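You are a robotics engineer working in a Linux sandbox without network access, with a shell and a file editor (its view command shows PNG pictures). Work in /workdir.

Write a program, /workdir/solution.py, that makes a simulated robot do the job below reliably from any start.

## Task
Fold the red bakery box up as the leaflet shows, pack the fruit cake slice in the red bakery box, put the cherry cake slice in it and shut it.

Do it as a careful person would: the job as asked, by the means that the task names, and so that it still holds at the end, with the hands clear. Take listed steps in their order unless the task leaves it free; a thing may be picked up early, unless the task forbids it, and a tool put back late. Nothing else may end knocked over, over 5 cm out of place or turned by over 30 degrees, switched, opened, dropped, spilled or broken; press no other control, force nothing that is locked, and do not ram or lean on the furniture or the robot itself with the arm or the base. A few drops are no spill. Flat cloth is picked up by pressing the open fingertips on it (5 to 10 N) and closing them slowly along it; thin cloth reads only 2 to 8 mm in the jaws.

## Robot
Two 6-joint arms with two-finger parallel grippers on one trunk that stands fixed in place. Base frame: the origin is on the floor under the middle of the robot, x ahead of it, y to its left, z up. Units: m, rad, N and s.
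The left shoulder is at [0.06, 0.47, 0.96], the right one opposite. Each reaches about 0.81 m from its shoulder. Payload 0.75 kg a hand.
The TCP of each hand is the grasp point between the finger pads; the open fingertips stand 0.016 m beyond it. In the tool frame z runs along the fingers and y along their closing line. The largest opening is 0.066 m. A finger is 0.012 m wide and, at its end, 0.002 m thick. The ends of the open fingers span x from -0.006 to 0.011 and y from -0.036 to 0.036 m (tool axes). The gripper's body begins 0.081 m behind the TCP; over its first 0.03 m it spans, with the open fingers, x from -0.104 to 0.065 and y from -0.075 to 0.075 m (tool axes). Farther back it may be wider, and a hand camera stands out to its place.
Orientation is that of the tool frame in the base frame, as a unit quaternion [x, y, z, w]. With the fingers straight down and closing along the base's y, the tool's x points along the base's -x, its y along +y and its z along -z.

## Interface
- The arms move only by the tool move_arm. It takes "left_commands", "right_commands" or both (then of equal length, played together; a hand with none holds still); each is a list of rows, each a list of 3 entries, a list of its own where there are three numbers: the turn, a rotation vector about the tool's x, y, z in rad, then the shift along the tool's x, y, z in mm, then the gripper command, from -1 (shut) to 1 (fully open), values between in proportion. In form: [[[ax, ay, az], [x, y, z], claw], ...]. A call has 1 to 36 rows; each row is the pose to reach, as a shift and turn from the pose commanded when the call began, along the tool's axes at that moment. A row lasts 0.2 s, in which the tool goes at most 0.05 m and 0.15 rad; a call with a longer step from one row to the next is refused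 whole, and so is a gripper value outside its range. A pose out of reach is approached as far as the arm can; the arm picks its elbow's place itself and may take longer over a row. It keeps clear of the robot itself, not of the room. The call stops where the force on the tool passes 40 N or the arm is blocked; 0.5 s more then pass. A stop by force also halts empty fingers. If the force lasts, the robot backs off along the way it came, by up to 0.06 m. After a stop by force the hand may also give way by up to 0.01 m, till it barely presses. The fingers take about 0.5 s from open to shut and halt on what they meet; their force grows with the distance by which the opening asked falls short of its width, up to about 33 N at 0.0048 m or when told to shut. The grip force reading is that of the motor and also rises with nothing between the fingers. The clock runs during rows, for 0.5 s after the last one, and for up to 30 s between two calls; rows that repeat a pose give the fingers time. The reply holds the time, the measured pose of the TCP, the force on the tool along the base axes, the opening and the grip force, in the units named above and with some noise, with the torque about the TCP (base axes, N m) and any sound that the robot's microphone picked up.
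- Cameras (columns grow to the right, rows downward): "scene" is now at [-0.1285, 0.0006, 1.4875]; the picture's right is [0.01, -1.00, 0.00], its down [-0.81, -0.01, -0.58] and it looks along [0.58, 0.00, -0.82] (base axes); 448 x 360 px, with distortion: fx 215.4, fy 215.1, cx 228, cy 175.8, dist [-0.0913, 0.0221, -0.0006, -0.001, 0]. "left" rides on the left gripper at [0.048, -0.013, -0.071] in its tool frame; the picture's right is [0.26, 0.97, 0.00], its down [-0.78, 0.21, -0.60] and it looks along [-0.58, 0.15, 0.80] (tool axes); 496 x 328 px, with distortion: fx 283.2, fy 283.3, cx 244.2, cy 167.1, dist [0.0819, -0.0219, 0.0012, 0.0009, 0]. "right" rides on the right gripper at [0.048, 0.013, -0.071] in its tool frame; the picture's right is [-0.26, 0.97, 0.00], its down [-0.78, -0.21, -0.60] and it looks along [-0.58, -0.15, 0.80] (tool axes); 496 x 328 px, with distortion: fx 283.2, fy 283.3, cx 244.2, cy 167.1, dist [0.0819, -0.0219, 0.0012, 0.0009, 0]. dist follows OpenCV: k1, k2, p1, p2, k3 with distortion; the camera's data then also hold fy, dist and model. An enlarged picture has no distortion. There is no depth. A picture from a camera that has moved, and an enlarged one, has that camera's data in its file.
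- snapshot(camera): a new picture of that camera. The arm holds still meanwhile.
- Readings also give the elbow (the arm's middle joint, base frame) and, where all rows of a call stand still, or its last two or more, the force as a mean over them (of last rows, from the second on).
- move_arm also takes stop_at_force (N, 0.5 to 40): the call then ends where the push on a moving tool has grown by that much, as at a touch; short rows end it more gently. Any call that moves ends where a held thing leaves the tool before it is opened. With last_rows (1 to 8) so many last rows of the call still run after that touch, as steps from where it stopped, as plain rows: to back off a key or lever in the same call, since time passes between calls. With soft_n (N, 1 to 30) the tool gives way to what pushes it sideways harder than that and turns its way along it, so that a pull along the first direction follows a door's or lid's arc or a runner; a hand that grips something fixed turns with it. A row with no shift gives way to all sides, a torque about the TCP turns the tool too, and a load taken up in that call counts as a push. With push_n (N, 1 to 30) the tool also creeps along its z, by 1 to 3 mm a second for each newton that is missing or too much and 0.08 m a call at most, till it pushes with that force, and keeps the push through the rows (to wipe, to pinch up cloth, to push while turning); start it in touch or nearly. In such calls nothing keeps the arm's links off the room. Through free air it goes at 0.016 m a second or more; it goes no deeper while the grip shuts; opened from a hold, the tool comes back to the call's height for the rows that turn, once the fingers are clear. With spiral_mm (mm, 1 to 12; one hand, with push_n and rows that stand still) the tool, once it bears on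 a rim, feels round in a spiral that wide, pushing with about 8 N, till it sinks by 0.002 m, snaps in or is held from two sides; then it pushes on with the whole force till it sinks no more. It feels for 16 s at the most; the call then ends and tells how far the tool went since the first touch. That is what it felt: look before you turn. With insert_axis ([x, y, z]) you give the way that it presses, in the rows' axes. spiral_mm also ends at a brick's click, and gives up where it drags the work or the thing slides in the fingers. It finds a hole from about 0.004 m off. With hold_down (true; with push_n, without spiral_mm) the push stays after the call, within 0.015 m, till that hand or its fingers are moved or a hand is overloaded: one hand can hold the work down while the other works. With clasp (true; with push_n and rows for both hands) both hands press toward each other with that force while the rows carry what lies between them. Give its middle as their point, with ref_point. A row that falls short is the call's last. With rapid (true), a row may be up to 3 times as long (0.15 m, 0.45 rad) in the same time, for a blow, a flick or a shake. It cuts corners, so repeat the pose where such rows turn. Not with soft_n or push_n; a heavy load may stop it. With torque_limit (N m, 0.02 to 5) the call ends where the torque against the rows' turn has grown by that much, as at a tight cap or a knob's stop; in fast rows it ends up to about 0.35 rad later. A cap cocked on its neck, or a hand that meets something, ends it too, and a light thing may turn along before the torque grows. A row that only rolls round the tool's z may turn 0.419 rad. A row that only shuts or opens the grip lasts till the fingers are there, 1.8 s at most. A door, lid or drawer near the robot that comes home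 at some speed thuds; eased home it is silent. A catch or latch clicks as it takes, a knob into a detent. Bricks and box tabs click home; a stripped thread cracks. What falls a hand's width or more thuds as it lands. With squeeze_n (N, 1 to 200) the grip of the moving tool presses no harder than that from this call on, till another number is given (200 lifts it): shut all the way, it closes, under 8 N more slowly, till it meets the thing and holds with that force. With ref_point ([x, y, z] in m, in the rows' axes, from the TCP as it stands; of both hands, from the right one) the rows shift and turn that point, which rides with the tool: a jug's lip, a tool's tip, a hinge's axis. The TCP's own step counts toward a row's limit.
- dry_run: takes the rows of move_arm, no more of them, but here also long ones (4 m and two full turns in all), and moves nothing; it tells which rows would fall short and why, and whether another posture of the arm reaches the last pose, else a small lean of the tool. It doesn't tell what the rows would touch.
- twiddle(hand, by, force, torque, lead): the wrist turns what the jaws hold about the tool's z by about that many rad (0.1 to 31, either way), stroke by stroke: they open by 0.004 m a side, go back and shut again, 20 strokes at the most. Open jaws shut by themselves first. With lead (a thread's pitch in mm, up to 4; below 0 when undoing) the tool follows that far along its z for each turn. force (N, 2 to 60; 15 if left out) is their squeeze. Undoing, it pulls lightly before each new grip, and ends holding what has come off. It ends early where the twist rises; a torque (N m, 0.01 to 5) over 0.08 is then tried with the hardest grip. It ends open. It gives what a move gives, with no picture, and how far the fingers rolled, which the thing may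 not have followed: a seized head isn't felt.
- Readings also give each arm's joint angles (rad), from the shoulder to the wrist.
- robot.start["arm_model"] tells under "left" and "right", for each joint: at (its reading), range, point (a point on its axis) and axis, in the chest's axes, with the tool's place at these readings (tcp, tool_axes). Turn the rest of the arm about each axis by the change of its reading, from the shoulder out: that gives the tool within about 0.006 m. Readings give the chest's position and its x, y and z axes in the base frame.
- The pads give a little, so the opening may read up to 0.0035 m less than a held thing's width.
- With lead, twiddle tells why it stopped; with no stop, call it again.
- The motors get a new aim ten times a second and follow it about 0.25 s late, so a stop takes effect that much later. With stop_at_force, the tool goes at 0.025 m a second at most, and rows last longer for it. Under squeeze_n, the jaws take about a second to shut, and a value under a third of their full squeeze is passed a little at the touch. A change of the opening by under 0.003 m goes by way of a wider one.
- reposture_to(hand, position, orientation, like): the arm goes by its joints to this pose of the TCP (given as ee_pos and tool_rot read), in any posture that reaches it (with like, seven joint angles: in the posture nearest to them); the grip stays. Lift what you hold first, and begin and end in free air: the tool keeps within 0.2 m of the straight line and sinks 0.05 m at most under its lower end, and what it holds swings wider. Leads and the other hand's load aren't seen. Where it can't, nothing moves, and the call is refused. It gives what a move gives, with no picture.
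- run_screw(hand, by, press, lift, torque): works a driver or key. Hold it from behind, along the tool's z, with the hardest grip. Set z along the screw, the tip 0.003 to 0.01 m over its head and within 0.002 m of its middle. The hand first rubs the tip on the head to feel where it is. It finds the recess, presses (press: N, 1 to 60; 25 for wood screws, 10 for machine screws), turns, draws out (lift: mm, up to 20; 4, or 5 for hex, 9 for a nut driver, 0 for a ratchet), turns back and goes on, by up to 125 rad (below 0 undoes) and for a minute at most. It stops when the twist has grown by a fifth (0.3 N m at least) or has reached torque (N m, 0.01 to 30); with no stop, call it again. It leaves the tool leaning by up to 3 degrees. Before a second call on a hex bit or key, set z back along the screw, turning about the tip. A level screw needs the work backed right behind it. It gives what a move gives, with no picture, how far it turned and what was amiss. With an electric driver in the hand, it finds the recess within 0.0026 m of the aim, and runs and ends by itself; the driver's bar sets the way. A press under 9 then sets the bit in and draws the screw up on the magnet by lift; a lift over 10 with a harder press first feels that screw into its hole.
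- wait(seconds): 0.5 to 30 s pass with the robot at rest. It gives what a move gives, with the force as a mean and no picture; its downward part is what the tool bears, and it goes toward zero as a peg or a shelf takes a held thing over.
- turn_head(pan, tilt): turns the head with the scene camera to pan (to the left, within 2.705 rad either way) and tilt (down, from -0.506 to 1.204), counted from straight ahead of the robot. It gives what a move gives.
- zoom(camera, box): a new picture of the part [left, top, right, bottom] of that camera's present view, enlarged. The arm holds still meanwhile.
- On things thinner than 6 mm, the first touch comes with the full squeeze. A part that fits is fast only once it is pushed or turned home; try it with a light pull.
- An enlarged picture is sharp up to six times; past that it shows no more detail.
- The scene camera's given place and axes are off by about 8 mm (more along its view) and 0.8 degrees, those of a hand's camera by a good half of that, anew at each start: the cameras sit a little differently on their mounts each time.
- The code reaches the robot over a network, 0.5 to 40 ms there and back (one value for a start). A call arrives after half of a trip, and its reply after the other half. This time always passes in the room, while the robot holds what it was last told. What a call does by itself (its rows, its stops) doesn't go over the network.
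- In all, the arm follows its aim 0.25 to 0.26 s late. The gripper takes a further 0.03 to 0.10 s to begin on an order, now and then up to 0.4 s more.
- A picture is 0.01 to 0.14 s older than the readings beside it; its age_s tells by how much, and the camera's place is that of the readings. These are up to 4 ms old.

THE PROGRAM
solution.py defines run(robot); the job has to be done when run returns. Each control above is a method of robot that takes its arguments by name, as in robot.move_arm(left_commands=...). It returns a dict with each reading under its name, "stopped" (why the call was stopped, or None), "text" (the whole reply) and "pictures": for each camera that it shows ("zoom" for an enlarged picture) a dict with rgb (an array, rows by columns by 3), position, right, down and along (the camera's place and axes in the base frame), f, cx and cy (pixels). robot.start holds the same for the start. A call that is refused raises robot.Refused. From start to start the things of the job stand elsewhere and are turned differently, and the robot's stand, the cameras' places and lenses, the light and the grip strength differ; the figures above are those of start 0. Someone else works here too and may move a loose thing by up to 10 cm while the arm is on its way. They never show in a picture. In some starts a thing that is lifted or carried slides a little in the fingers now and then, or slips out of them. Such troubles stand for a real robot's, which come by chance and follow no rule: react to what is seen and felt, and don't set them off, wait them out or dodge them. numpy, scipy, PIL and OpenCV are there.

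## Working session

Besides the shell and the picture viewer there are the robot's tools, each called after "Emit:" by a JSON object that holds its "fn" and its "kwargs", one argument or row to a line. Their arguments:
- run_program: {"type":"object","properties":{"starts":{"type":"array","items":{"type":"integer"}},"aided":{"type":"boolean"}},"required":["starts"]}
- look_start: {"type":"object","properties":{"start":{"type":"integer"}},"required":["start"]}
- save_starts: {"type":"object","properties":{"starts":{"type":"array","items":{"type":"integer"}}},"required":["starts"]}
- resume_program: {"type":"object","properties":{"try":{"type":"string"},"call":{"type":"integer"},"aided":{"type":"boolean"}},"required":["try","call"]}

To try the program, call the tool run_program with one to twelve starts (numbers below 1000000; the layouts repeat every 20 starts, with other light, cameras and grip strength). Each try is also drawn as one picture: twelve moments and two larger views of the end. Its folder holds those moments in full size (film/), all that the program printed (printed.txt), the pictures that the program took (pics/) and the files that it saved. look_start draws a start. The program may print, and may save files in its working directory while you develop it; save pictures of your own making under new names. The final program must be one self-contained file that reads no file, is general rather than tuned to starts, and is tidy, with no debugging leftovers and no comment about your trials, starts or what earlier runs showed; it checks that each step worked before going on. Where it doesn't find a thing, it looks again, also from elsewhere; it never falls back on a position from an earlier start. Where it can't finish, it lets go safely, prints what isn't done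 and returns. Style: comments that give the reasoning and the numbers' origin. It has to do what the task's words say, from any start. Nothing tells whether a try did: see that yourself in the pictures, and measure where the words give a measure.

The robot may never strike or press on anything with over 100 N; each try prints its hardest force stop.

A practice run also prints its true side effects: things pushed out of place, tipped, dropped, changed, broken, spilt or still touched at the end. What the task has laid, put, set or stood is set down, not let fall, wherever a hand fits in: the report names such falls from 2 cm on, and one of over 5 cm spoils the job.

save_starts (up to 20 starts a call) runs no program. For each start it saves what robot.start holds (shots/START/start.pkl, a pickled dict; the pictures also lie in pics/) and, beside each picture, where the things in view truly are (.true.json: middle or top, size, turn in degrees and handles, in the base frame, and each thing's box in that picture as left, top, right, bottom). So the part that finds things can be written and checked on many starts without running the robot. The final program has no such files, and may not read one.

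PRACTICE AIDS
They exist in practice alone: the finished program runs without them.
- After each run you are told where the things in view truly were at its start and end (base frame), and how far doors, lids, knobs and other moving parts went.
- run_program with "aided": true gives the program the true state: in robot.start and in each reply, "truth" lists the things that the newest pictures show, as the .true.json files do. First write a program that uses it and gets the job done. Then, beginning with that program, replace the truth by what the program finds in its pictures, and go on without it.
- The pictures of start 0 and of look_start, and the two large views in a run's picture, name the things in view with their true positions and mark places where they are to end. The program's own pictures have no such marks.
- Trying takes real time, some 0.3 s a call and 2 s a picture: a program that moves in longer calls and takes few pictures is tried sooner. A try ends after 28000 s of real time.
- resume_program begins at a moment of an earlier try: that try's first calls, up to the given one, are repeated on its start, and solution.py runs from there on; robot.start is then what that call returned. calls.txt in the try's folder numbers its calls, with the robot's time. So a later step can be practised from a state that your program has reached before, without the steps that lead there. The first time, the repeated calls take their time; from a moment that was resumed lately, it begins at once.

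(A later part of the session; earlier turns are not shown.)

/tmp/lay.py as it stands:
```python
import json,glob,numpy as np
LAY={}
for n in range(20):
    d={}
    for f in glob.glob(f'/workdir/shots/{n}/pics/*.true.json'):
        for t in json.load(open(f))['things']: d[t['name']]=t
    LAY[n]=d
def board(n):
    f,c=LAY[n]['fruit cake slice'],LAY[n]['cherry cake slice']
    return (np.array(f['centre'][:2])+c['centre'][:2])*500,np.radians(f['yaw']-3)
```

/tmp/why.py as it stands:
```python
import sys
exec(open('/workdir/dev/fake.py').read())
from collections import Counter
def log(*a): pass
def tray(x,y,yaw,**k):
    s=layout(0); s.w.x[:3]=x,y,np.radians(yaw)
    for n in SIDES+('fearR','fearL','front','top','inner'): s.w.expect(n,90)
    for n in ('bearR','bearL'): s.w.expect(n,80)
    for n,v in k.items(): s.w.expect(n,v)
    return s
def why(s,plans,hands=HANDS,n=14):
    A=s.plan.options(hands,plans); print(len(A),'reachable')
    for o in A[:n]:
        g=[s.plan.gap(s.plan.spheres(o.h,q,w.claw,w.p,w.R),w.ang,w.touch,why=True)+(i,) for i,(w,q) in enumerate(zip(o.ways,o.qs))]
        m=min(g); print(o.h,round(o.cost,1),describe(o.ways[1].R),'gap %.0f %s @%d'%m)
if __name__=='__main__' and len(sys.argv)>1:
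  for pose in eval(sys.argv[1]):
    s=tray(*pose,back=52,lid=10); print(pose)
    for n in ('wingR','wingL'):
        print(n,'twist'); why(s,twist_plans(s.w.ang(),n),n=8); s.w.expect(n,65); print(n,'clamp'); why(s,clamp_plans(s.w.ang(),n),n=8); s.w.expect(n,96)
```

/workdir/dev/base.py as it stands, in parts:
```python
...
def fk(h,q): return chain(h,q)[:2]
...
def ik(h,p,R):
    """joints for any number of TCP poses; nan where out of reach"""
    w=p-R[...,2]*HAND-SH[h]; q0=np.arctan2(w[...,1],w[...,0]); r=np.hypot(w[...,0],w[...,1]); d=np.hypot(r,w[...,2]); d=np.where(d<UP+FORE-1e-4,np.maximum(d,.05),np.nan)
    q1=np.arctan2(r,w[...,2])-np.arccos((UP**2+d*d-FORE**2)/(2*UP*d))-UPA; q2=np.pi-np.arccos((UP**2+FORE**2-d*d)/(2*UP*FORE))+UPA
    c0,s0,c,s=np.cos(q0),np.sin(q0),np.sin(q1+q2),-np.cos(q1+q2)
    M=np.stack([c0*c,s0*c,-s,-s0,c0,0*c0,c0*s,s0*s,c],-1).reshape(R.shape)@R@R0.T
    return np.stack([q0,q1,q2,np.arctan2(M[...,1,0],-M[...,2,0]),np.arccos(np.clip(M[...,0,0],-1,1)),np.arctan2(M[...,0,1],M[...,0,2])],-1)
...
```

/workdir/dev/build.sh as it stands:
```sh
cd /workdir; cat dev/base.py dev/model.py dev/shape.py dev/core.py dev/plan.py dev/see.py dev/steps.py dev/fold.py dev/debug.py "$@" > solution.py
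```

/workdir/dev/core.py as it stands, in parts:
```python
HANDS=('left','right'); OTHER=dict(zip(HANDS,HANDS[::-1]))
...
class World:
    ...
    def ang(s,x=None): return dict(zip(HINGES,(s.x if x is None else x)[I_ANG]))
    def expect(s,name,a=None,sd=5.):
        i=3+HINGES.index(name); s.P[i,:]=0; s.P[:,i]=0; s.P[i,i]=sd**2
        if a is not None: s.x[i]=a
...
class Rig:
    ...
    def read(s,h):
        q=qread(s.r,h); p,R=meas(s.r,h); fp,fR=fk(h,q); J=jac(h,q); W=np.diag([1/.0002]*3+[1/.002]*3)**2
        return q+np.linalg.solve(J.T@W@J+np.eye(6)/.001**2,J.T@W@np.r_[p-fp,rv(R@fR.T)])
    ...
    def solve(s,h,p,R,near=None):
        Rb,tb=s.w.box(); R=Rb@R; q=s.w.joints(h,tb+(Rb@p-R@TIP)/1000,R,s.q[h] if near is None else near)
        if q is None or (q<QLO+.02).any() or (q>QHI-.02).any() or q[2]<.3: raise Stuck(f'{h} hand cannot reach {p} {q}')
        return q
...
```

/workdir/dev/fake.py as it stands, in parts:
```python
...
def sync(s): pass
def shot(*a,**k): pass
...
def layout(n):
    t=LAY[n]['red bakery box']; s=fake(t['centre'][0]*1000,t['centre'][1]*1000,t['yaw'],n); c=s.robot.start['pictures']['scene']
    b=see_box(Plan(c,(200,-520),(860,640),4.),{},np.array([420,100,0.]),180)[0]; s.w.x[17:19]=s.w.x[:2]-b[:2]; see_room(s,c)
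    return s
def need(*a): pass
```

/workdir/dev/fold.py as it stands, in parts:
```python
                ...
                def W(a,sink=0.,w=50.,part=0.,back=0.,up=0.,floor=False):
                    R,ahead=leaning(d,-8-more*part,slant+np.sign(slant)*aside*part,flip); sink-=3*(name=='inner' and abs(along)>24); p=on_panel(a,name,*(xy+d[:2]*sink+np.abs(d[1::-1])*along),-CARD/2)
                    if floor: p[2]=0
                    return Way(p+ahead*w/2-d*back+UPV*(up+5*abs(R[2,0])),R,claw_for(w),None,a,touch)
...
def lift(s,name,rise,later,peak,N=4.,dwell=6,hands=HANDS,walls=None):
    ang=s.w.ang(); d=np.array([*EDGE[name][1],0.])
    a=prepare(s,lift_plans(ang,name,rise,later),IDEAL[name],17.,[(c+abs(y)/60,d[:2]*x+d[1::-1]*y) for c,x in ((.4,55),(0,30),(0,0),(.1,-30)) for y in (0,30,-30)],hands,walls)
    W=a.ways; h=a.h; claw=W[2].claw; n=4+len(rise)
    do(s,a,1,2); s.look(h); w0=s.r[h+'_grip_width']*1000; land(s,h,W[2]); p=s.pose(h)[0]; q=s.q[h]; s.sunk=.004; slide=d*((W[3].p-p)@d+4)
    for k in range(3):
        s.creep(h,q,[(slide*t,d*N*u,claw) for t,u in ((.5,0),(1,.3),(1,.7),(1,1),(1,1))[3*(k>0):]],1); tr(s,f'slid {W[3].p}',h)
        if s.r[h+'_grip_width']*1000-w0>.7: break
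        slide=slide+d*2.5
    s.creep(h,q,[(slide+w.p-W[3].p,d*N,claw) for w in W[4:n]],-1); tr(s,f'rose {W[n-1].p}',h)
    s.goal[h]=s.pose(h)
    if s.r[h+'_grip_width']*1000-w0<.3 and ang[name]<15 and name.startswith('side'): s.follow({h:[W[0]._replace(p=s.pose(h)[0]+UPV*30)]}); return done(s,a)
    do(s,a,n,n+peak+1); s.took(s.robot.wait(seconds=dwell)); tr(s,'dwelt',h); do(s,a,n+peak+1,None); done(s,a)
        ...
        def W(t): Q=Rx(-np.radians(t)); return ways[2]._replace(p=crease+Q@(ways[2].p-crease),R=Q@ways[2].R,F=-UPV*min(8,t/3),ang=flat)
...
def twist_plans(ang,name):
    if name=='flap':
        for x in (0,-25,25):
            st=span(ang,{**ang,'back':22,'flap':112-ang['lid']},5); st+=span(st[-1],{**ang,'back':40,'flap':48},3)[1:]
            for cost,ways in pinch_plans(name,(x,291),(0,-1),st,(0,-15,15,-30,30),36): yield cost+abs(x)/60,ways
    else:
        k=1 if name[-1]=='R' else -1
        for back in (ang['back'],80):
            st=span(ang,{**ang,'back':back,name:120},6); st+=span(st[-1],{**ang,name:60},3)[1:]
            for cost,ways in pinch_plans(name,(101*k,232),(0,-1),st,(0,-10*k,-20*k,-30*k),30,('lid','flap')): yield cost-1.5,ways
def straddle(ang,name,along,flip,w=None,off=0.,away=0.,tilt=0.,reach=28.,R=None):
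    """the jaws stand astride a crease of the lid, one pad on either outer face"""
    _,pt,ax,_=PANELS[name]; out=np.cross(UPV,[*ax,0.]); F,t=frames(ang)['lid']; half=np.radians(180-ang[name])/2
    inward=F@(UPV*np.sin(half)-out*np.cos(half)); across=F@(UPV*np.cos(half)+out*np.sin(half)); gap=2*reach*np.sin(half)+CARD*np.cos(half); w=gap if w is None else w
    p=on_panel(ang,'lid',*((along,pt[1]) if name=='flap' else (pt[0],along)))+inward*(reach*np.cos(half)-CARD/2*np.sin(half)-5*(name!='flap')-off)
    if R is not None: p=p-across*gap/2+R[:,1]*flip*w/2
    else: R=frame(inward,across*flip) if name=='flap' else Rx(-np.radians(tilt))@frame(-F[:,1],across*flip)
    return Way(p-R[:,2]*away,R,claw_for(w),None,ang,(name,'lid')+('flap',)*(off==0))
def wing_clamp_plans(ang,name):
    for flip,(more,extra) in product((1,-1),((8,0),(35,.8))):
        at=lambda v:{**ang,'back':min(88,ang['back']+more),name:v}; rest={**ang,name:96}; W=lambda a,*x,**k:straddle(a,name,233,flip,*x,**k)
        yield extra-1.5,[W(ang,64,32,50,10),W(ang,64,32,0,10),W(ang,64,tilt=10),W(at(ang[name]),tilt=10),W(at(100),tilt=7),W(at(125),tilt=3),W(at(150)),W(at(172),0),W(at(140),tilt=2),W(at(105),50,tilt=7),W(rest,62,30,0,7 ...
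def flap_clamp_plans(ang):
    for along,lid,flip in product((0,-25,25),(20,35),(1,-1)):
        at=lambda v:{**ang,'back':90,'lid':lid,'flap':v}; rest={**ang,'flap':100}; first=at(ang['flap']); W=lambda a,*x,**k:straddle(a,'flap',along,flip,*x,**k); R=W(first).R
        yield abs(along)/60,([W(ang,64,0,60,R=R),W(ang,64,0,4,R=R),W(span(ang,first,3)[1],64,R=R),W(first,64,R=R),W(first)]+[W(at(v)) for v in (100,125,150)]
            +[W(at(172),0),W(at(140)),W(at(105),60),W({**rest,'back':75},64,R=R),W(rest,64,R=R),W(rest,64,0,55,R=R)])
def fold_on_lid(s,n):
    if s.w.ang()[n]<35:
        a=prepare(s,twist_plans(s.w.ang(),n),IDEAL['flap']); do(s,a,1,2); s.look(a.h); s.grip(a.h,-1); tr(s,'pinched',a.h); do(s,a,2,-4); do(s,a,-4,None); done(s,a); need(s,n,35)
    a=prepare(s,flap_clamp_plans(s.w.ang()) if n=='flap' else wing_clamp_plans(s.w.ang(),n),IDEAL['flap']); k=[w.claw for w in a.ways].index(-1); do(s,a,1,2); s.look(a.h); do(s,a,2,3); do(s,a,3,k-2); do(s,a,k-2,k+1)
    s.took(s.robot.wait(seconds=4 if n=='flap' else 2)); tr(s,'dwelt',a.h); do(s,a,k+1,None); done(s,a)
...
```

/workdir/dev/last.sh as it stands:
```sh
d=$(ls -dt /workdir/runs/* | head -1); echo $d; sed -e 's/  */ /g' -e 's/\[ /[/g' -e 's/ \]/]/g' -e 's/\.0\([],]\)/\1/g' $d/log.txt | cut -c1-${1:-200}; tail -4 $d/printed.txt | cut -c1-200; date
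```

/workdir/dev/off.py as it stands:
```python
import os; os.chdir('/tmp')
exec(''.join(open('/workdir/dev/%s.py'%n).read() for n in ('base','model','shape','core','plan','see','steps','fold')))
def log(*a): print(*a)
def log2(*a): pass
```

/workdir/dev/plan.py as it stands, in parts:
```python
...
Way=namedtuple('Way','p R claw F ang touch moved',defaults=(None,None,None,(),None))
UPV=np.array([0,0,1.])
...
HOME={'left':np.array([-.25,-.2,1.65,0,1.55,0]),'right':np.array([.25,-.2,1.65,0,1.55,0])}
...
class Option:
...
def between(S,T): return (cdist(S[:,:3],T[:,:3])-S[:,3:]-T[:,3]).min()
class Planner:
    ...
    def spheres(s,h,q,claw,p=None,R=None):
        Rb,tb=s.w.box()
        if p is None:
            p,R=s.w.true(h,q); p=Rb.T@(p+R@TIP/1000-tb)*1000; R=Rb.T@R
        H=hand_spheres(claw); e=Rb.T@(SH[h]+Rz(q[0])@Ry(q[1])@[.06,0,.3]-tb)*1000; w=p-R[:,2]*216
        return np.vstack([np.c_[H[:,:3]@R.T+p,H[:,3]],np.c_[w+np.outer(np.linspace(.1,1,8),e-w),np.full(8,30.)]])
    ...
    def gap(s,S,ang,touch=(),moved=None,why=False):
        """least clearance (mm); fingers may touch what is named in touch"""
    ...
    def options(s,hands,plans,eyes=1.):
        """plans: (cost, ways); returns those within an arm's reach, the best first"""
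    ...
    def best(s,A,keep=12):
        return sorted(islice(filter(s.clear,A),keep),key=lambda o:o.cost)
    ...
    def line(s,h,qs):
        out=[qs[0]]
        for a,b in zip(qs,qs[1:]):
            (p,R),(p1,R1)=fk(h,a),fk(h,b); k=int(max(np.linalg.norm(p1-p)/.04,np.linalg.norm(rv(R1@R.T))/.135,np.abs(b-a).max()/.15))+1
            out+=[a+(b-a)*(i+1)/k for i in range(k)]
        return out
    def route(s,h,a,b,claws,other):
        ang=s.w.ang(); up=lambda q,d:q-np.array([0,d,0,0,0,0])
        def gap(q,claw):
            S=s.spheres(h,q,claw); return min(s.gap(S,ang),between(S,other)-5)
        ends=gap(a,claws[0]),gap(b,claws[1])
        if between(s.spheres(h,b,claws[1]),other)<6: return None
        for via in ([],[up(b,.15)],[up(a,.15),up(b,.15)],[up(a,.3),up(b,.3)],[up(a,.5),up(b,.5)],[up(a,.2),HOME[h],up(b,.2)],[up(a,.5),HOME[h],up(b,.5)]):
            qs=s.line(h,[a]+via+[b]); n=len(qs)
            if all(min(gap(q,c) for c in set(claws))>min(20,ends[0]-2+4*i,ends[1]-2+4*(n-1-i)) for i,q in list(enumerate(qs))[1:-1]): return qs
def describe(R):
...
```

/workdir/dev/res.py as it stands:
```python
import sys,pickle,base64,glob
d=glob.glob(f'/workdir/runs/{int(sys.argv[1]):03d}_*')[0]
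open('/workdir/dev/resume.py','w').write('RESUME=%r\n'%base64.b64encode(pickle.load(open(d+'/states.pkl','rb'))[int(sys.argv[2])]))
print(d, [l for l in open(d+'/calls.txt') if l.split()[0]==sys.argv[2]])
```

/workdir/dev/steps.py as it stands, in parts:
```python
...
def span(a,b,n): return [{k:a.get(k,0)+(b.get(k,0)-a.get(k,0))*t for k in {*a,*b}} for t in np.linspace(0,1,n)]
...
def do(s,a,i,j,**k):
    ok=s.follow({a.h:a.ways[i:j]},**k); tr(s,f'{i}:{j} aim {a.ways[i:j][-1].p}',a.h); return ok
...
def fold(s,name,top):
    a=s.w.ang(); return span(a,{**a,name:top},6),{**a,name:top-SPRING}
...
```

```bash
cd /workdir; sh dev/last.sh 170
```

```text
/workdir/runs/055_start0
do [('left', 1.7, 4, (-90, 42, 29), [68, 164, 130]), ('right', -0.6, 26, (0, 30, 180), [0, -71, 29])] 1.0
#209 1:2 aim [84. 187.4 115.8] sideR=89 sideL=89 bearR=86 top=77 back=42 lid=17 wingR=59 <378 108 5 t0> [81.3 190.1 112.4] F[-5 1 4] w63.9
#211 2:3 aim [68.4 163.7 130.5] [66.9 165.9 128.2] F[13 0 -5] w63.9
#212 3:5 aim [60.1 141.6 143.1] back=47 lid=22 wingR=90 <376 108 6 t0> [62. 143.3 142.9] F[15 -2 -1] w38.8
#213 5:8 aim [49.2 149.3 139.7] back=45 lid=24 wingR=172 <374 108 8 t0> [53. 150.5 141.4] F[17 -2 0] w4.4
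#214 dwelt <373 108 8 t0> [52.5 150.9 141.2] F[13 -2 0] w4.3
#215 8:None aim [83.3 215.4 168.4] lid=17 wingR=97 [81.5 214.8 164.9] F[-2 -2 -9] w61.8
do [('left', 1.6, 4, (-90, 28, -90), [-101, 160, 132]), ('right', -0.6, 25, (0, 30, 180), [0, -71, 29])] 0.9
#220 1:2 aim [-101. 160.5 131.8] bearL=86 inner=103 <374 108 7 t0> [-100.7 160.6 129.8] F[2 0 6] w30.3
#222 pinched back=40 lid=20 wingL=-2 [-100.7 160.5 128.3] F[-2 0 2] w2.0
#223 2:-4 aim [-57.5 138.4 143.5] bearR=88 bearL=87 back=62 lid=-9 wingL=116 flap=-19 <381 103 7 t0> [-64. 139.2 141.8] F[-19 11 11] w2.0
#224 -4:None aim [-86.5 161.9 187.7] bearR=86 bearL=85 back=42 lid=-2 wingL=58 flap=-7 <381 103 6 t0> [-88. 161.4 185.] F[0 -2 -9] w30.3
do [('left', 1.9, 4, (-90, 60, -28), [-69, 191, 109]), ('right', -0.6, 26, (0, 30, 180), [0, -71, 29])] 1.2
y", line 412, in ready
 s.travel({o.h:(s.solve(o.h,o.ways[0].p,o.ways[0].R,o.qs[0]),o.ways[0].claw) for o in opts})
 ~~~~~~~~^^^^^^^^^^^^^^^^^^^^^^^^^^^^^^^^^^^^^^^^^^^^^^^^^^^^^^^^^^^^^^^^^^^^^^^^^^^^^^^^^^^
 File "solution.py", line 404, in travel
 else: raise Stuck('no free way for the arms')
 ^^^^^^^^^^^^^^^^^^^^^^^^^^^^^^^^^^^^^^^
<run_path>.Stuck: no free way for the arms

122 379.7 {'move_arm': [11, 102], 'snapshot': [6, 7], 'wait': [1, 7], 'zoom': [1, 1]}
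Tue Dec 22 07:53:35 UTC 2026
```

```bash
cd /workdir; cat >> dev/fake.py <<'E'
import glob
def restore(run,call):
    d=glob.glob(f'/workdir/runs/{run:03d}_*')[0]; S=pickle.load(open(d+'/states.pkl','rb')); d=pickle.loads(S[call if call>0 else max(S)]); s=layout(0); s.w.__dict__.update(d.pop('w')); s.plan.blocks,s.plan.table=d.pop('room'); s.__dict__.update(d)
    s.holder=s.holder and Option(*s.holder[:2],[Way(*x) for x in s.holder[2]],None,None); s.r=dict(s.r); return s
E
sed -i "s/back,name:120},6); st+=span(st\[-1\],{\*\*ang,name:60},3)/back,name:112},6); st+=span(st[-1],{**ang,name:56},3)/; s/(0,-10\*k,-20\*k,-30\*k),30,('lid','flap')): yield cost-1.5,ways/(0,-10*k,-20*k,-30*k,-40*k),30,('lid',)): yield cost-1.5+.8*(back==80),ways/" dev/fold.py
cat > /tmp/a.py <<'E'
exec(open('/tmp/why.py').read())
s=restore(55,215); print(s.w.ang()); why(s,twist_plans(s.w.ang(),'wingL'),n=10); s.w.expect('wingR',0); why(s,twist_plans(s.w.ang(),'wingR'),n=10)
s=restore(55,0); A=s.plan.best(s.plan.options(HANDS,wing_clamp_plans(s.w.ang(),'wingL'))); P=s.plan
for o in A[:2]:
    a=s.aimq['left']; b=o.qs[0]; print(a,b); other=P.spheres('right',s.q['right'],-1)
    for q in P.line('left',[a,a-[0,.15,0,0,0,0],b-[0,.15,0,0,0,0],b]): S=P.spheres('left',q,.9); print(q,P.gap(S,s.w.ang(),why=True),round(between(S,other)))
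E
OMP_NUM_THREADS=1 python /tmp/a.py
```

```text
{'sideR': np.float64(89.4), 'sideL': np.float64(88.8), 'fearR': np.float64(89.6), 'fearL': np.float64(89.6), 'bearR': np.float64(85.7), 'bearL': np.float64(85.2), 'front': np.float64(89.7), 'top': np.float64(77.1), 'inner': np.float64(103.2), 'back': np.float64(41.72776001544591), 'lid': np.float64(17.153103339482744), 'wingR': np.float64(59.225789778805414), 'wingL': np.float64(0.317056895003462), 'flap': np.float64(0.8241966353866623)}
3 reachable
left -1.0 (-90, 31, -90) gap -6 flap @7
left -0.1 (-71, 32, -74) gap 5 flap @7
left 0.3 (-31, 49, 137) gap 18 trunk @1
9 reachable
left -0.5 (-125, 36, -120) gap 1 leaflet @0
left -0.4 (-90, 31, -90) gap -1 flap @1
left -0.4 (-138, 42, -130) gap -10 leaflet @0
left -0.3 (-109, 33, -106) gap 6 flap @7
left 0.2 (-125, 36, -120) gap 1 leaflet @0
left 0.2 (-90, 31, -90) gap -1 flap @1
left 0.3 (-148, 49, -137) gap -18 leaflet @0
left 0.4 (-109, 33, -106) gap 6 flap @7
left 0.4 (-138, 42, -130) gap -10 leaflet @0
[-0.4449 -0.2863  2.382  -0.5742  0.8627 -1.2977] [ 0.316   0.167   2.671  -1.2329  1.134   2.2719]
[-0.4449 -0.2863  2.382  -0.5742  0.8627 -1.2977] (np.float64(45.91914786529992), 'wingL') 168
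[-0.4449 -0.3613  2.382  -0.5742  0.8627 -1.2977] (np.float64(61.41427667717158), 'wingL') 177
[-0.4449 -0.4363  2.382  -0.5742  0.8627 -1.2977] (np.float64(78.41923880026611), 'wingL') 190
[-0.4132 -0.4174  2.394  -0.6016  0.874  -1.149 ] (np.float64(73.79213249684403), 'wingL') 189
[-0.3815 -0.3985  2.4061 -0.6291  0.8853 -1.0002] (np.float64(69.4880355344907), 'wingL') 188
[-0.3498 -0.3796  2.4181 -0.6565  0.8966 -0.8515] (np.float64(65.45824304725164), 'wingL') 188
[-0.3181 -0.3608  2.4302 -0.684   0.9079 -0.7028] (np.float64(61.65814936724798), 'wingL') 188
[-0.2864 -0.3419  2.4422 -0.7114  0.9192 -0.554 ] (np.float64(55.834284723971884), 'lid') 190
[-0.2547 -0.323   2.4543 -0.7389  0.9305 -0.4053] (np.float64(49.63059713314767), 'lid') 191
[-0.223  -0.3041  2.4663 -0.7663  0.9418 -0.2566] (np.float64(43.786559029392144), 'flap') 193
[-0.1913 -0.2852  2.4783 -0.7937  0.9532 -0.1078] (np.float64(35.92086228878773), 'flap') 196
[-0.1596 -0.2663  2.4904 -0.8212  0.9645  0.0409] (np.float64(29.331592314942156), 'flap') 198
[-0.1279 -0.2474  2.5024 -0.8486  0.9758  0.1896] (np.float64(23.0206516395091), 'flap') 201
[-0.0962 -0.2286  2.5145 -0.8761  0.9871  0.3384] (np.float64(17.451397796784686), 'flap') 205
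[-0.0645 -0.2097  2.5265 -0.9035  0.9984  0.4871] (np.float64(12.751603290648667), 'flap') 208
[-0.0328 -0.1908  2.5386 -0.931   1.0097  0.6358] (np.float64(11.456996497977315), 'flap') 212
[-0.0011 -0.1719  2.5506 -0.9584  1.021   0.7845] (np.float64(9.487652587923389), 'flap') 215
[ 0.0306 -0.153   2.5627 -0.9859  1.0323  0.9333] (np.float64(8.861365659356467), 'flap') 219
[ 0.0623 -0.1341  2.5747 -1.0133  1.0436  1.082 ] (np.float64(9.75578136708133), 'flap') 222
[ 0.094  -0.1152  2.5867 -1.0408  1.0549  1.2307] (np.float64(11.48009800852957), 'flap') 226
[ 0.1258 -0.0964  2.5988 -1.0682  1.0662  1.3795] (np.float64(12.85157016198923), 'flap') 229
[ 0.1575 -0.0775  2.6108 -1.0956  1.0775  1.5282] (np.float64(13.926415583350005), 'flap') 233
[ 0.1892 -0.0586  2.6229 -1.1231  1.0888  1.6769] (np.float64(14.667008572433915), 'flap') 237
[ 0.2209 -0.0397  2.6349 -1.1505  1.1001  1.8257] (np.float64(14.803097271697265), 'flap') 240
[ 0.2526 -0.0208  2.647  -1.178   1.1114  1.9744] (np.float64(14.920747508990566), 'flap') 244
[ 0.2843 -0.0019  2.659  -1.2054  1.1227  2.1231] (np.float64(15.290130619370714), 'flap') 247
[ 0.316   0.017   2.671  -1.2329  1.134   2.2719] (np.float64(15.148433137859506), 'flap') 251
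[ 0.316   0.092   2.671  -1.2329  1.134   2.2719] (np.float64(25.699305989053073), 'flap') 249
[ 0.316   0.167   2.671  -1.2329  1.134   2.2719] (np.float64(29.368776223958598), 'trunk') 247
[-0.4449 -0.2863  2.382  -0.5742  0.8627 -1.2977] [ 0.316   0.167   2.671  -1.2329  1.134   2.2719]
[-0.4449 -0.2863  2.382  -0.5742  0.8627 -1.2977] (np.float64(45.91914786529992), 'wingL') 168
[-0.4449 -0.3613  2.382  -0.5742  0.8627 -1.2977] (np.float64(61.41427667717158), 'wingL') 177
[-0.4449 -0.4363  2.382  -0.5742  0.8627 -1.2977] (np.float64(78.41923880026611), 'wingL') 190
[-0.4132 -0.4174  2.394  -0.6016  0.874  -1.149 ] (np.float64(73.79213249684403), 'wingL') 189
[-0.3815 -0.3985  2.4061 -0.6291  0.8853 -1.0002] (np.float64(69.4880355344907), 'wingL') 188
[-0.3498 -0.3796  2.4181 -0.6565  0.8966 -0.8515] (np.float64(65.45824304725164), 'wingL') 188
[-0.3181 -0.3608  2.4302 -0.684   0.9079 -0.7028] (np.float64(61.65814936724798), 'wingL') 188
[-0.2864 -0.3419  2.4422 -0.7114  0.9192 -0.554 ] (np.float64(55.834284723971884), 'lid') 190
[-0.2547 -0.323   2.4543 -0.7389  0.9305 -0.4053] (np.float64(49.63059713314767), 'lid') 191
[-0.223  -0.3041  2.4663 -0.7663  0.9418 -0.2566] (np.float64(43.786559029392144), 'flap') 193
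[-0.1913 -0.2852  2.4783 -0.7937  0.9532 -0.1078] (np.float64(35.92086228878773), 'flap') 196
[-0.1596 -0.2663  2.4904 -0.8212  0.9645  0.0409] (np.float64(29.331592314942156), 'flap') 198
[-0.1279 -0.2474  2.5024 -0.8486  0.9758  0.1896] (np.float64(23.0206516395091), 'flap') 201
[-0.0962 -0.2286  2.5145 -0.8761  0.9871  0.3384] (np.float64(17.451397796784686), 'flap') 205
[-0.0645 -0.2097  2.5265 -0.9035  0.9984  0.4871] (np.float64(12.751603290648667), 'flap') 208
[-0.0328 -0.1908  2.5386 -0.931   1.0097  0.6358] (np.float64(11.456996497977315), 'flap') 212
[-0.0011 -0.1719  2.5506 -0.9584  1.021   0.7845] (np.float64(9.487652587923389), 'flap') 215
[ 0.0306 -0.153   2.5627 -0.9859  1.0323  0.9333] (np.float64(8.861365659356467), 'flap') 219
[ 0.0623 -0.1341  2.5747 -1.0133  1.0436  1.082 ] (np.float64(9.75578136708133), 'flap') 222
[ 0.094  -0.1152  2.5867 -1.0408  1.0549  1.2307] (np.float64(11.48009800852957), 'flap') 226
[ 0.1258 -0.0964  2.5988 -1.0682  1.0662  1.3795] (np.float64(12.85157016198923), 'flap') 229
[ 0.1575 -0.0775  2.6108 -1.0956  1.0775  1.5282] (np.float64(13.926415583350005), 'flap') 233
[ 0.1892 -0.0586  2.6229 -1.1231  1.0888  1.6769] (np.float64(14.667008572433915), 'flap') 237
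[ 0.2209 -0.0397  2.6349 -1.1505  1.1001  1.8257] (np.float64(14.803097271697265), 'flap') 240
[ 0.2526 -0.0208  2.647  -1.178   1.1114  1.9744] (np.float64(14.920747508990566), 'flap') 244
[ 0.2843 -0.0019  2.659  -1.2054  1.1227  2.1231] (np.float64(15.290130619370714), 'flap') 247
[ 0.316   0.017   2.671  -1.2329  1.134   2.2719] (np.float64(15.148433137859506), 'flap') 251
[ 0.316   0.092   2.671  -1.2329  1.134   2.2719] (np.float64(25.699305989053073), 'flap') 249
[ 0.316   0.167   2.671  -1.2329  1.134   2.2719] (np.float64(29.368776223958598), 'trunk') 247
```

```bash
cd /workdir; python - <<'E'
s=open('dev/plan.py').read()
s=s.replace("""ang=s.w.ang(); up=lambda q,d:q-np.array([0,d,0,0,0,0])
""","""ang=s.w.ang()
        def up(q,d):
            p,R=fk(h,q); r=ik(h,p+UPV*d,R)
            return r if np.abs(r-q).max()<.9 and r[2]>.45 and r[4]>.2 and (np.abs(r)<QHI-.05)[3:].all() else q-[0,d/.45,0,0,0,0]
""")
s=s.replace("for via in ([],[up(b,.15)],[up(a,.15),up(b,.15)],[up(a,.3),up(b,.3)],[up(a,.5),up(b,.5)],[up(a,.2),HOME[h],up(b,.2)],[up(a,.5),HOME[h],up(b,.5)]):",
"for via in [[],[up(b,.06)]]+[[up(a,d),up(b,d)] for d in (.06,.12,.2)]+[[up(a,d),HOME[h]-[0,e,0,0,0,0],up(b,d)] for e in (0,.3) for d in (.08,.2)]:")
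open('dev/plan.py','w').write(s)
s=open('dev/fold.py').read()
s=s.replace("(0,-10*k,-20*k,-30*k,-40*k)","-k*np.arange(10,41,5)")
open('dev/fold.py','w').write(s)
E
cat > dev/e1.py <<'E'
def test(s):
    sync(s)
    for n in ('wingL','flap'): fold_on_lid(s,n); shot(s,n,(0,100,60),60); need(s,n,80)
E
python dev/res.py 55 216; sh dev/build.sh dev/resume.py dev/e1.py; cat > /tmp/a.py <<'E'
exec(open('/tmp/why.py').read())
def log(*a): print(*a)
s=restore(55,216); s.w.expect('wingR',97); s.took=lambda r:None
for n in ('wingL','flap'): fold_on_lid(s,n)
E
OMP_NUM_THREADS=1 python /tmp/a.py
```

```text
/workdir/runs/055_start0 ['216 363.2 s snapshot\n']
do [('left', 0.3, 24, (-29, 47, 140), [-101.0, 160.0, 132.0]), ('right', -0.6, 25, (0, 30, 180), [0.0, -71.0, 29.0])] -0.4
do [('left', 1.5, 4, (-90, 38, -28), [-69.0, 156.0, 135.0]), ('right', -0.6, 25, (0, 30, 180), [0.0, -71.0, 29.0])] 0.8
do [('left', 0.4, 29, (-90, 27, -90), [0.0, 188.0, 184.0]), ('right', -0.6, 25, (0, 30, 180), [0.0, -71.0, 29.0])] -0.3
do [('left', 0.5, 30, (-90, 46, -90), [0.0, 87.0, 180.0]), ('right', 1.3, 6, (0, 30, 180), [0.0, -71.0, 29.0])] 1.7
```

Emit:
{"fn": "resume_program", "kwargs": {
  "try": "055_start0",
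  "call": 216,
  "aided": true
}}

```text
start 0: the program ran to its end; ended at 378 s after 8 calls; force stops 0; side effects: sb box front is still touched; sb box inner is still touched; picture: runs/056_start0/film.png
truly, at the start (base frame, m): red bakery box middle [0.351, 0.151, 0.741], turned 32.0 degrees; fruit cake slice middle [0.536, -0.107, 0.76], turned -56.0 degrees; red bakery box inside top [0.35, 0.153, 0.743], turned 32.0 degrees; cherry cake slice middle [0.613, -0.061, 0.76], turned -63.0 degrees; red bakery box back wall middle [0.298, 0.236, 0.741], turned to -0.0 degrees (shut 90.0, open 0.0); red bakery box left side middle [0.264, 0.097, 0.741], turned to -0.0 degrees (shut 90.0, open 0.0); red bakery box left back ear middle [0.212, 0.182, 0.741], turned to 0.0 degrees (shut 90.0, open 0.0); red bakery box front wall middle [0.404, 0.067, 0.741], turned to -0.0 degrees (shut 90.0, open 0.0); red bakery box right side middle [0.438, 0.205, 0.741], turned to -0.0 degrees (shut 90.0, open 0.0); red bakery box right back ear middle [0.385, 0.29, 0.741], turned to 0.0 degrees (shut 90.0, open 0.0); red bakery box left front ear middle [0.317, 0.013, 0.741], turned to -0.0 degrees (shut 90.0, open 0.0); red bakery box wall top middle [0.419, 0.042, 0.741], turned to -0.0 degrees (shut 90.0, open 0.0); red bakery box lid middle [0.248, 0.316, 0.741], turned to 0.0 degrees (shut 90.0, open 0.0); red bakery box right front ear middle [0.49, 0.12, 0.741], turned to -0.0 degrees (shut 90.0, open 0.0); red bakery box inner wall middle [0.434, 0.018, 0.741], turned to 0.0 degrees (shut 90.0, open 0.0); red bakery box right lid wing middle [0.324, 0.367, 0.741], turned to 0.0 degrees (shut 90.0, open 0.0)
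truly, at the end (base frame, m): red bakery box middle [0.376, 0.108, 0.741], turned 6.0 degrees; fruit cake slice middle [0.536, -0.108, 0.76], turned -56.0 degrees; red bakery box inside top [0.376, 0.11, 0.743], turned 6.0 degrees; cherry cake slice middle [0.613, -0.062, 0.76], turned -63.0 degrees; red bakery box wall top middle [0.383, 0.038, 0.793], turned to 77.2 degrees (shut 90.0, open 0.0); red bakery box inner wall middle [0.383, 0.041, 0.769], turned to 103.1 degrees (shut 90.0, open 0.0); red bakery box front wall middle [0.384, 0.034, 0.767], turned to 89.8 degrees (shut 90.0, open 0.0); red bakery box left lid wing middle [0.28, 0.229, 0.849], turned to 54.9 degrees (shut 90.0, open 0.0); red bakery box left side middle [0.299, 0.1, 0.767], turned to 88.7 degrees (shut 90.0, open 0.0); red bakery box right side middle [0.452, 0.116, 0.767], turned to 89.3 degrees (shut 90.0, open 0.0); red bakery box lid flap middle [0.357, 0.291, 0.918], turned to 1.2 degrees (shut 90.0, open 0.0); red bakery box left back ear middle [0.32, 0.176, 0.768], turned to 85.5 degrees (shut 90.0, open 0.0); red bakery box lid middle [0.362, 0.25, 0.839], turned to 17.5 degrees (shut 90.0, open 0.0); red bakery box right back ear middle [0.417, 0.185, 0.767], turned to 86.0 degrees (shut 90.0, open 0.0); red bakery box back wall middle [0.367, 0.2, 0.76], turned to 44.8 degrees (shut 90.0, open 0.0); red bakery box right lid wing middle [0.432, 0.242, 0.85], turned to 97.3 degrees (shut 90.0, open 0.0)
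truly, parts that move: red bakery box back wall turns from 90 (shut) to 0 (open) degrees: -0 at the start, -0 to 47.3 on the way, 44.8 at the end; red bakery box left side turns from 90 (shut) to 0 (open) degrees: -0 at the start, -0 to 88.8 on the way, 88.7 at the end; red bakery box left back ear turns from 90 (shut) to 0 (open) degrees: 0 at the start, 0 to 85.7 on the way, 85.5 at the end; red bakery box front wall turns from 90 (shut) to 0 (open) degrees: -0 at the start, -0 to 89.8 on the way, 89.8 at the end; red bakery box right side turns from 90 (shut) to 0 (open) degrees: -0 at the start, -0 to 89.4 on the way, 89.3 at the end; red bakery box right back ear turns from 90 (shut) to 0 (open) degrees: 0 at the start, 0 to 86.3 on the way, 86 at the end; red bakery box left front ear turns from 90 (shut) to 0 (open) degrees: -0 at the start, -0 to 89.6 on the way, 89.6 at the end; red bakery box wall top turns from 90 (shut) to 0 (open) degrees: -0 at the start, -0 to 77.2 on the way, 77.2 at the end
```

```bash
cd /workdir; sh dev/last.sh 170
```

```text
/workdir/runs/056_start0
do [('left', 0.3, 24, (-29, 47, 140), [-101, 160, 132]), ('right', -0.6, 25, (0, 30, 180), [0, -71, 29])] -0.4
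#219 1:2 aim [-101. 160.5 131.8] sideR=89 sideL=89 fearR=90 bearR=86 bearL=86 front=90 top=77 inner=103 back=45 lid=17 <374 108 7 t0> [-101.4 159.1 130.1] F[-6 9 2] w30.0
#221 pinched back=43 wingL=-2 [-101. 157.9 129.8] F[-2 6 3] w1.6
#222 2:-4 aim [-61.1 136.9 144.4] back=46 wingR=97 wingL=111 <378 108 5 t0> [-65.3 137.2 142.5] F[-14 11 1] w1.7
#223 -4:None aim [-106.2 133.8 189.4] back=45 wingL=55 <376 108 6 t0> [-107.3 134. 187.4] F[1 1 -9] w29.8
do [('left', 1.5, 4, (-90, 37, -27), [-69, 155, 136]), ('right', -0.6, 24, (0, 30, 180), [0, -71, 29])] 0.8
y", line 412, in ready
 s.travel({o.h:(s.solve(o.h,o.ways[0].p,o.ways[0].R,o.qs[0]),o.ways[0].claw) for o in opts})
 ~~~~~~~~^^^^^^^^^^^^^^^^^^^^^^^^^^^^^^^^^^^^^^^^^^^^^^^^^^^^^^^^^^^^^^^^^^^^^^^^^^^^^^^^^^^
 File "solution.py", line 404, in travel
 else: raise Stuck('no free way for the arms')
 ^^^^^^^^^^^^^^^^^^^^^^^^^^^^^^^^^^^^^^^
<run_path>.Stuck: no free way for the arms

46 377.6 {'move_arm': [5, 42], 'snapshot': [3, 3]}
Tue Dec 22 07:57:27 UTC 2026
```

```bash
cd /workdir; cat > /tmp/a.py <<'E'
exec(open('/tmp/why.py').read())
s=restore(56,0); A=s.plan.best(s.plan.options(HANDS,wing_clamp_plans(s.w.ang(),'wingL'))); P=s.plan
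o=A[0]; a=s.aimq['left']; b=s.solve('left',o.ways[0].p,o.ways[0].R,o.qs[0]); print(a,b); other=P.spheres('right',s.q['right'],-1); h='left'
def up(q,d):
    p,R=fk(h,q); r=ik(h,p+UPV*d,R); print(r)
    return r if np.abs(r-q).max()<.9 and r[2]>.45 and r[4]>.2 and (np.abs(r)<QHI-.05)[3:].all() else q-[0,d/.45,0,0,0,0]
for d in (.06,.12):
  print([(round(g),n) for g,n in [P.gap(P.spheres('left',q,.9),s.w.ang(),why=True) for q in P.line('left',[a,up(a,d),up(b,d),b])]])
E
OMP_NUM_THREADS=1 python /tmp/a.py
```

```text
[-1.1334 -0.1148  2.1609  0.4159  1.0983  0.6172] [-0.1449 -0.3002  2.5584 -0.8634  0.8959  1.3445]
[-1.1334 -0.1895  2.0245  0.3835  1.2929  0.7054]
[-0.1449 -0.4387  2.4323 -0.7376  1.081   1.1173]
[(47, 'wingL'), (67, 'wingL'), (85, 'lid'), (70, 'flap'), (51, 'flap'), (37, 'flap'), (28, 'flap'), (23, 'flap'), (21, 'flap'), (20, 'flap'), (19, 'flap'), (19, 'flap'), (25, 'flap'), (33, 'flap'), (29, 'flap'), (40, 'lid')]
[-1.1334 -0.2217  1.8534  0.3696  1.4821  0.7813]
[-0.1449 -0.5098  2.2723 -0.6736  1.2574  0.9547]
[(47, 'wingL'), (65, 'wingL'), (86, 'lid'), (105, 'flap'), (119, 'flap'), (109, 'flap'), (103, 'flap'), (92, 'flap'), (82, 'flap'), (75, 'flap'), (71, 'flap'), (70, 'flap'), (70, 'flap'), (72, 'flap'), (76, 'flap'), (81, 'flap'), (44, 'flap'), (23, 'flap'), (40, 'lid')]
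```

```bash
cd /workdir; python - <<'E'
s=open('dev/plan.py').read()
s=s.replace("""            qs=s.line(h,[a]+via+[b]); n=len(qs)
            if all(min(gap(q,c) for c in set(claws))>min(20,ends[0]-2+4*i,ends[1]-2+4*(n-1-i)) for i,q in list(enumerate(qs))[1:-1]): return qs""",
"""            qs=s.line(h,[a]+via+[b]); n=len(qs)
            if all(min(gap(q,c) for c in set(claws[i>4:]))>min(margin,ends[0]-2+4*i,ends[1]-2+4*(n-1-i)) for i,q in list(enumerate(qs))[1:-1]): return qs""")
s=s.replace("for via in [[],[up(b,.06)]]+[[up(a,d),up(b,d)] for d in (.06,.12,.2)]+[[up(a,d),HOME[h]-[0,e,0,0,0,0],up(b,d)] for e in (0,.3) for d in (.08,.2)]:",
"vias=[[],[up(b,.06)]]+[[up(a,d),up(b,d)] for d in (.06,.12,.2)]+[[up(a,d),HOME[h]-[0,e,0,0,0,0],up(b,d)] for e in (0,.3) for d in (.08,.2)]+[[out(a),up(out(a),d),up(out(b),d),out(b)] for d in (.06,.15)]\n        for margin,via in product((20,8,0),vias):")
s=s.replace("""        def gap(q,claw):
            S=s.spheres""","""        def out(q):
            p,R=fk(h,q); r=ik(h,p-R[:,2]*.04,R)
            return r if np.abs(r-q).max()<.6 else q
        def gap(q,claw):
            S=s.spheres""")
open('dev/plan.py','w').write(s)
E
tail -3 runs/056_start0/calls.txt; python dev/res.py 56 224; sh dev/build.sh dev/resume.py dev/e1.py
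```

```text
222 374.4 s move_arm
223 377.6 s move_arm
224 377.6 s snapshot
/workdir/runs/056_start0 ['224 377.6 s snapshot\n']
```

Emit:
{"fn": "resume_program", "kwargs": {
  "try": "056_start0",
  "call": 224,
  "aided": true
}}

```text
start 0: the program ran to its end; ended at 424 s after 30 calls; force stops 0; side effects: sb box front is still touched; sb box inner is still touched; picture: runs/057_start0/film.png
truly, at the start (base frame, m): red bakery box middle [0.351, 0.151, 0.741], turned 32.0 degrees; fruit cake slice middle [0.536, -0.107, 0.76], turned -56.0 degrees; red bakery box inside top [0.35, 0.153, 0.743], turned 32.0 degrees; cherry cake slice middle [0.613, -0.061, 0.76], turned -63.0 degrees; red bakery box back wall middle [0.298, 0.236, 0.741], turned to -0.0 degrees (shut 90.0, open 0.0); red bakery box left side middle [0.264, 0.097, 0.741], turned to -0.0 degrees (shut 90.0, open 0.0); red bakery box left back ear middle [0.212, 0.182, 0.741], turned to 0.0 degrees (shut 90.0, open 0.0); red bakery box front wall middle [0.404, 0.067, 0.741], turned to -0.0 degrees (shut 90.0, open 0.0); red bakery box right side middle [0.438, 0.205, 0.741], turned to -0.0 degrees (shut 90.0, open 0.0); red bakery box right back ear middle [0.385, 0.29, 0.741], turned to 0.0 degrees (shut 90.0, open 0.0); red bakery box left front ear middle [0.317, 0.013, 0.741], turned to -0.0 degrees (shut 90.0, open 0.0); red bakery box wall top middle [0.419, 0.042, 0.741], turned to -0.0 degrees (shut 90.0, open 0.0); red bakery box lid middle [0.248, 0.316, 0.741], turned to 0.0 degrees (shut 90.0, open 0.0); red bakery box right front ear middle [0.49, 0.12, 0.741], turned to -0.0 degrees (shut 90.0, open 0.0); red bakery box inner wall middle [0.434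, 0.018, 0.741], turned to 0.0 degrees (shut 90.0, open 0.0); red bakery box right lid wing middle [0.324, 0.367, 0.741], turned to 0.0 degrees (shut 90.0, open 0.0)
truly, at the end (base frame, m): red bakery box middle [0.383, 0.104, 0.741], turned 3.0 degrees; fruit cake slice middle [0.536, -0.108, 0.76], turned -56.0 degrees; red bakery box inside top [0.383, 0.106, 0.743], turned 3.0 degrees; cherry cake slice middle [0.613, -0.062, 0.76], turned -63.0 degrees; red bakery box wall top middle [0.387, 0.034, 0.793], turned to 77.6 degrees (shut 90.0, open 0.0); red bakery box inner wall middle [0.387, 0.037, 0.769], turned to 102.8 degrees (shut 90.0, open 0.0); red bakery box front wall middle [0.387, 0.03, 0.767], turned to 90.0 degrees (shut 90.0, open 0.0); red bakery box lid flap middle [0.372, 0.303, 0.907], turned to -3.7 degrees (shut 90.0, open 0.0); red bakery box left side middle [0.306, 0.1, 0.767], turned to 88.7 degrees (shut 90.0, open 0.0); red bakery box right side middle [0.46, 0.109, 0.767], turned to 89.2 degrees (shut 90.0, open 0.0); red bakery box lid middle [0.375, 0.255, 0.831], turned to 22.8 degrees (shut 90.0, open 0.0); red bakery box right lid wing middle [0.445, 0.244, 0.843], turned to 97.2 degrees (shut 90.0, open 0.0); red bakery box left lid wing middle [0.306, 0.236, 0.843], turned to 96.0 degrees (shut 90.0, open 0.0); red bakery box left back ear middle [0.331, 0.175, 0.768], turned to 84.1 degrees (shut 90.0, open 0.0); red bakery box right back ear middle [0.428, 0.18, 0.767], turned to 84.8 degrees (shut 90.0, open 0.0); red bakery box back wall middle [0.378, 0.199, 0.757], turned to 36.1 degrees (shut 90.0, open 0.0)
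truly, parts that move: red bakery box back wall turns from 90 (shut) to 0 (open) degrees: -0 at the start, -0 to 52.9 on the way, 36.1 at the end; red bakery box left side turns from 90 (shut) to 0 (open) degrees: -0 at the start, -0 to 88.8 on the way, 88.7 at the end; red bakery box left back ear turns from 90 (shut) to 0 (open) degrees: 0 at the start, 0 to 87.6 on the way, 84.1 at the end; red bakery box front wall turns from 90 (shut) to 0 (open) degrees: -0 at the start, -0 to 90.1 on the way, 90 at the end; red bakery box right side turns from 90 (shut) to 0 (open) degrees: -0 at the start, -0 to 89.3 on the way, 89.2 at the end; red bakery box right back ear turns from 90 (shut) to 0 (open) degrees: 0 at the start, 0 to 87.9 on the way, 84.8 at the end; red bakery box left front ear turns from 90 (shut) to 0 (open) degrees: -0 at the start, -0 to -0 on the way, -0 at the end; red bakery box wall top turns from 90 (shut) to 0 (open) degrees: -0 at the start, -0 to 77.6 on the way, 77.6 at the end
```

```bash
cd /workdir; sh dev/last.sh 170
```

```text
/workdir/runs/057_start0
do [('left', 1.5, 4, (-90, 38, -27), [-69, 155, 136]), ('right', -0.6, 24, (0, 30, 180), [0, -71, 29])] 0.8
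#227 1:2 aim [-83.7 180.4 122.5] sideR=89 sideL=89 bearR=86 bearL=86 front=90 top=77 inner=103 back=45 lid=18 wingR=97 wingL=55 <376 108 6 t0> [-84.7 182.1 121.6] F[3 1 6
#229 2:3 aim [-69. 155.3 135.7] [-69.9 155.7 132.6] F[-9 5 1] w63.9
#230 3:5 aim [-60.1 131.9 147.1] back=53 lid=20 wingL=86 <378 108 4 t0> [-63.9 131.5 144.1] F[-14 6 0] w38.2
#231 5:8 aim [-49.2 139.8 144.3] back=48 lid=23 wingL=160 <382 108 2 t0> [-52.8 141.2 141.3] F[-3 3 7] w6.1
#232 dwelt wingL=172 [-52.6 141.7 140.8] F[-6 3 6] w3.3
#233 8:None aim [-83.3 203.6 177.6] back=45 lid=18 wingL=96 <382 107 2 t0> [-84.1 202.4 175.1] F[0 -2 -10] w62.5
do [('left', 0.4, 29, (-90, 27, -90), [0, 188, 184]), ('right', -0.6, 25, (0, 30, 180), [0, -71, 29])] -0.3
#238 1:2 aim [0. 187.9 184.1] fearR=90 [-0.5 188. 182.1] F[2 1 6] w36.4
#240 pinched [-1.9 186.9 179.6] F[3 0 5] w2.0
#241 2:-4 aim [0. 208.8 128.2] bearR=84 bearL=81 flap=93 [-1.7 208.6 127.9] F[-12 12 2] w2.0
#242 -4:None aim [0. 167. 225.6] lid=15 flap=46 [0.1 167.9 223.6] F[0 1 -8] w36.0
do [('left', 0.5, 18, (-90, 47, -90), [0, 108, 175]), ('right', 1.3, 6, (0, 30, 180), [0, -71, 29])] 1.8
#246 1:2 aim [0. 184.3 122.5] back=27 <381 107 3 t0> [-2.2 185.3 119.7] F[3 1 5] w63.9
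#248 2:3 aim [0. 107.7 174.8] bearR=87 bearL=87 lid=19 [-1.6 108.5 172.] F[0 2 -9] w63.9
#249 3:6 aim [0. 19.8 163.1] lid=60 flap=-9 <383 104 3 t0> [0.1 19.4 162.1] F[-10 9 0] w36.5
#250 6:9 aim [0. 34.5 155.6] lid=52 flap=-7 [-0. 35.2 155.4] F[-11 14 1] w4.2
#251 dwelt [0.2 36.3 156.2] F[-9 12 4] w3.3
#252 9:None aim [0. 221.8 157.1] bearR=85 bearL=84 lid=23 flap=-4 [-1.5 221.8 155.] F[-2 -2 -9] w63.2
 ~~~~^^^
 File "solution.py", line 976, in test
 for n in ('wingL','flap'): fold_on_lid(s,n); shot(s,n,(0,100,60),60); need(s,n,80)
 ~~~~^^^^^^^^
 File "solution.py", line 972, in need
 if a is not None and a<v: raise Stuck(f'{n} {a}')
 ^^^^^^^^^^^^^^^^^^^^^^^
<run_path>.Stuck: flap -3.7

169 423.5 {'move_arm': [17, 129], 'snapshot': [9, 11], 'wait': [2, 22], 'zoom': [2, 2]}
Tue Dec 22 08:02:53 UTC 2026
```

```bash
cd /workdir; python - <<'E'
s=open('dev/fold.py').read()
s=s.replace("reach=28.,R=None):","reach=28.,R=None,lead=-1):").replace("p=p-across*gap/2+R[:,1]*flip*w/2","p=p+lead*(across*gap-R[:,1]*flip*w)/2")
i=s.index('def flap_clamp_plans'); j=s.index('def fold_on_lid')
s=s[:i]+'''def flap_clamp_plans(ang):
    for along,lid,flip in product((0,-25,25),(20,30),(1,-1)):
        at=lambda v,more=8:{**ang,'back':90,'lid':lid+more,'flap':v}; rest={**ang,'back':44,'lid':17,'flap':104}; first=at(ang['flap']+6,0); W=lambda a,*x,**k:straddle(a,'flap',along,flip,*x,**k); R=W(first).R
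        low={**ang,'back':ang['back']-12,'lid':ang['lid']-6}; sweep=[W(a,64,R=R,lead=1) for a in span(low,first,5)]
        yield abs(along)/60,([W(low,64,0,30,R=R,lead=1)._replace(ang=ang),sweep[0]._replace(ang=ang)]+sweep[1:]+[W(first)]+[W(at(v)) for v in (80,100,125,150)]
            +[W(at(172),0),W(at(140)),W(at(108),60),W({**rest,'back':70,'lid':22},64,R=R),W(rest,64,R=R),W(rest,64,0,55,R=R)])
'''+s[j:]
s=s.replace("st+=span(st[-1],{**ang,'back':40,'flap':48},3)[1:]","st+=span(st[-1],{**ang,'back':27,'lid':ang['lid']-2,'flap':48},3)[1:]")
s=s.replace("do(s,a,2,3); do(s,a,3,k-2); do(s,a,k-2,k+1)","do(s,a,2,k-4); do(s,a,k-4,k-2); do(s,a,k-2,k+1)")
open('dev/fold.py','w').write(s)
E
cat > /tmp/a.py <<'E'
exec(open('/tmp/why.py').read())
def log(*a): print(*a)
s=restore(57,243); s.w.expect('back',27);  print({k:round(v) for k,v in s.w.ang().items()}); why(s,flap_clamp_plans(s.w.ang()),n=4); fold_on_lid(s,'flap')
E
OMP_NUM_THREADS=1 python /tmp/a.py; cat > dev/e1.py <<'E'
def test(s):
    s.w.expect('back',27); fold_on_lid(s,'flap'); shot(s,'flap',(0,100,60),60); need(s,'flap',80)
E
python dev/res.py 57 243; sh dev/build.sh dev/resume.py dev/e1.py
```

```text
{'sideR': 89, 'sideL': 88, 'fearR': 90, 'fearL': 90, 'bearR': 84, 'bearL': 81, 'front': 90, 'top': 78, 'inner': 103, 'back': 27, 'lid': 15, 'wingR': 97, 'wingL': 96, 'flap': 45}
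5 reachable
left 0.7 (-90, 44, -90) gap -6 leaflet @1
left 1.0 (-90, 44, -90) gap 10 leaflet @1
left 1.3 (-90, 44, -90) gap -21 leaflet @1
left 1.5 (-90, 34, -90) gap 19 leaflet @1
arrange inf -> 5.2 [350.      80.       4.0003] left 0.3
do [('left', 0.7, 27, (-90, 44, -90), [0.0, 237.0, 134.0]), ('right', 4.3, 4, (90, 50, 0), [76.0, 0.0, 27.0])] 5.4
/workdir/runs/057_start0 ['243 404.1 s snapshot\n']
```

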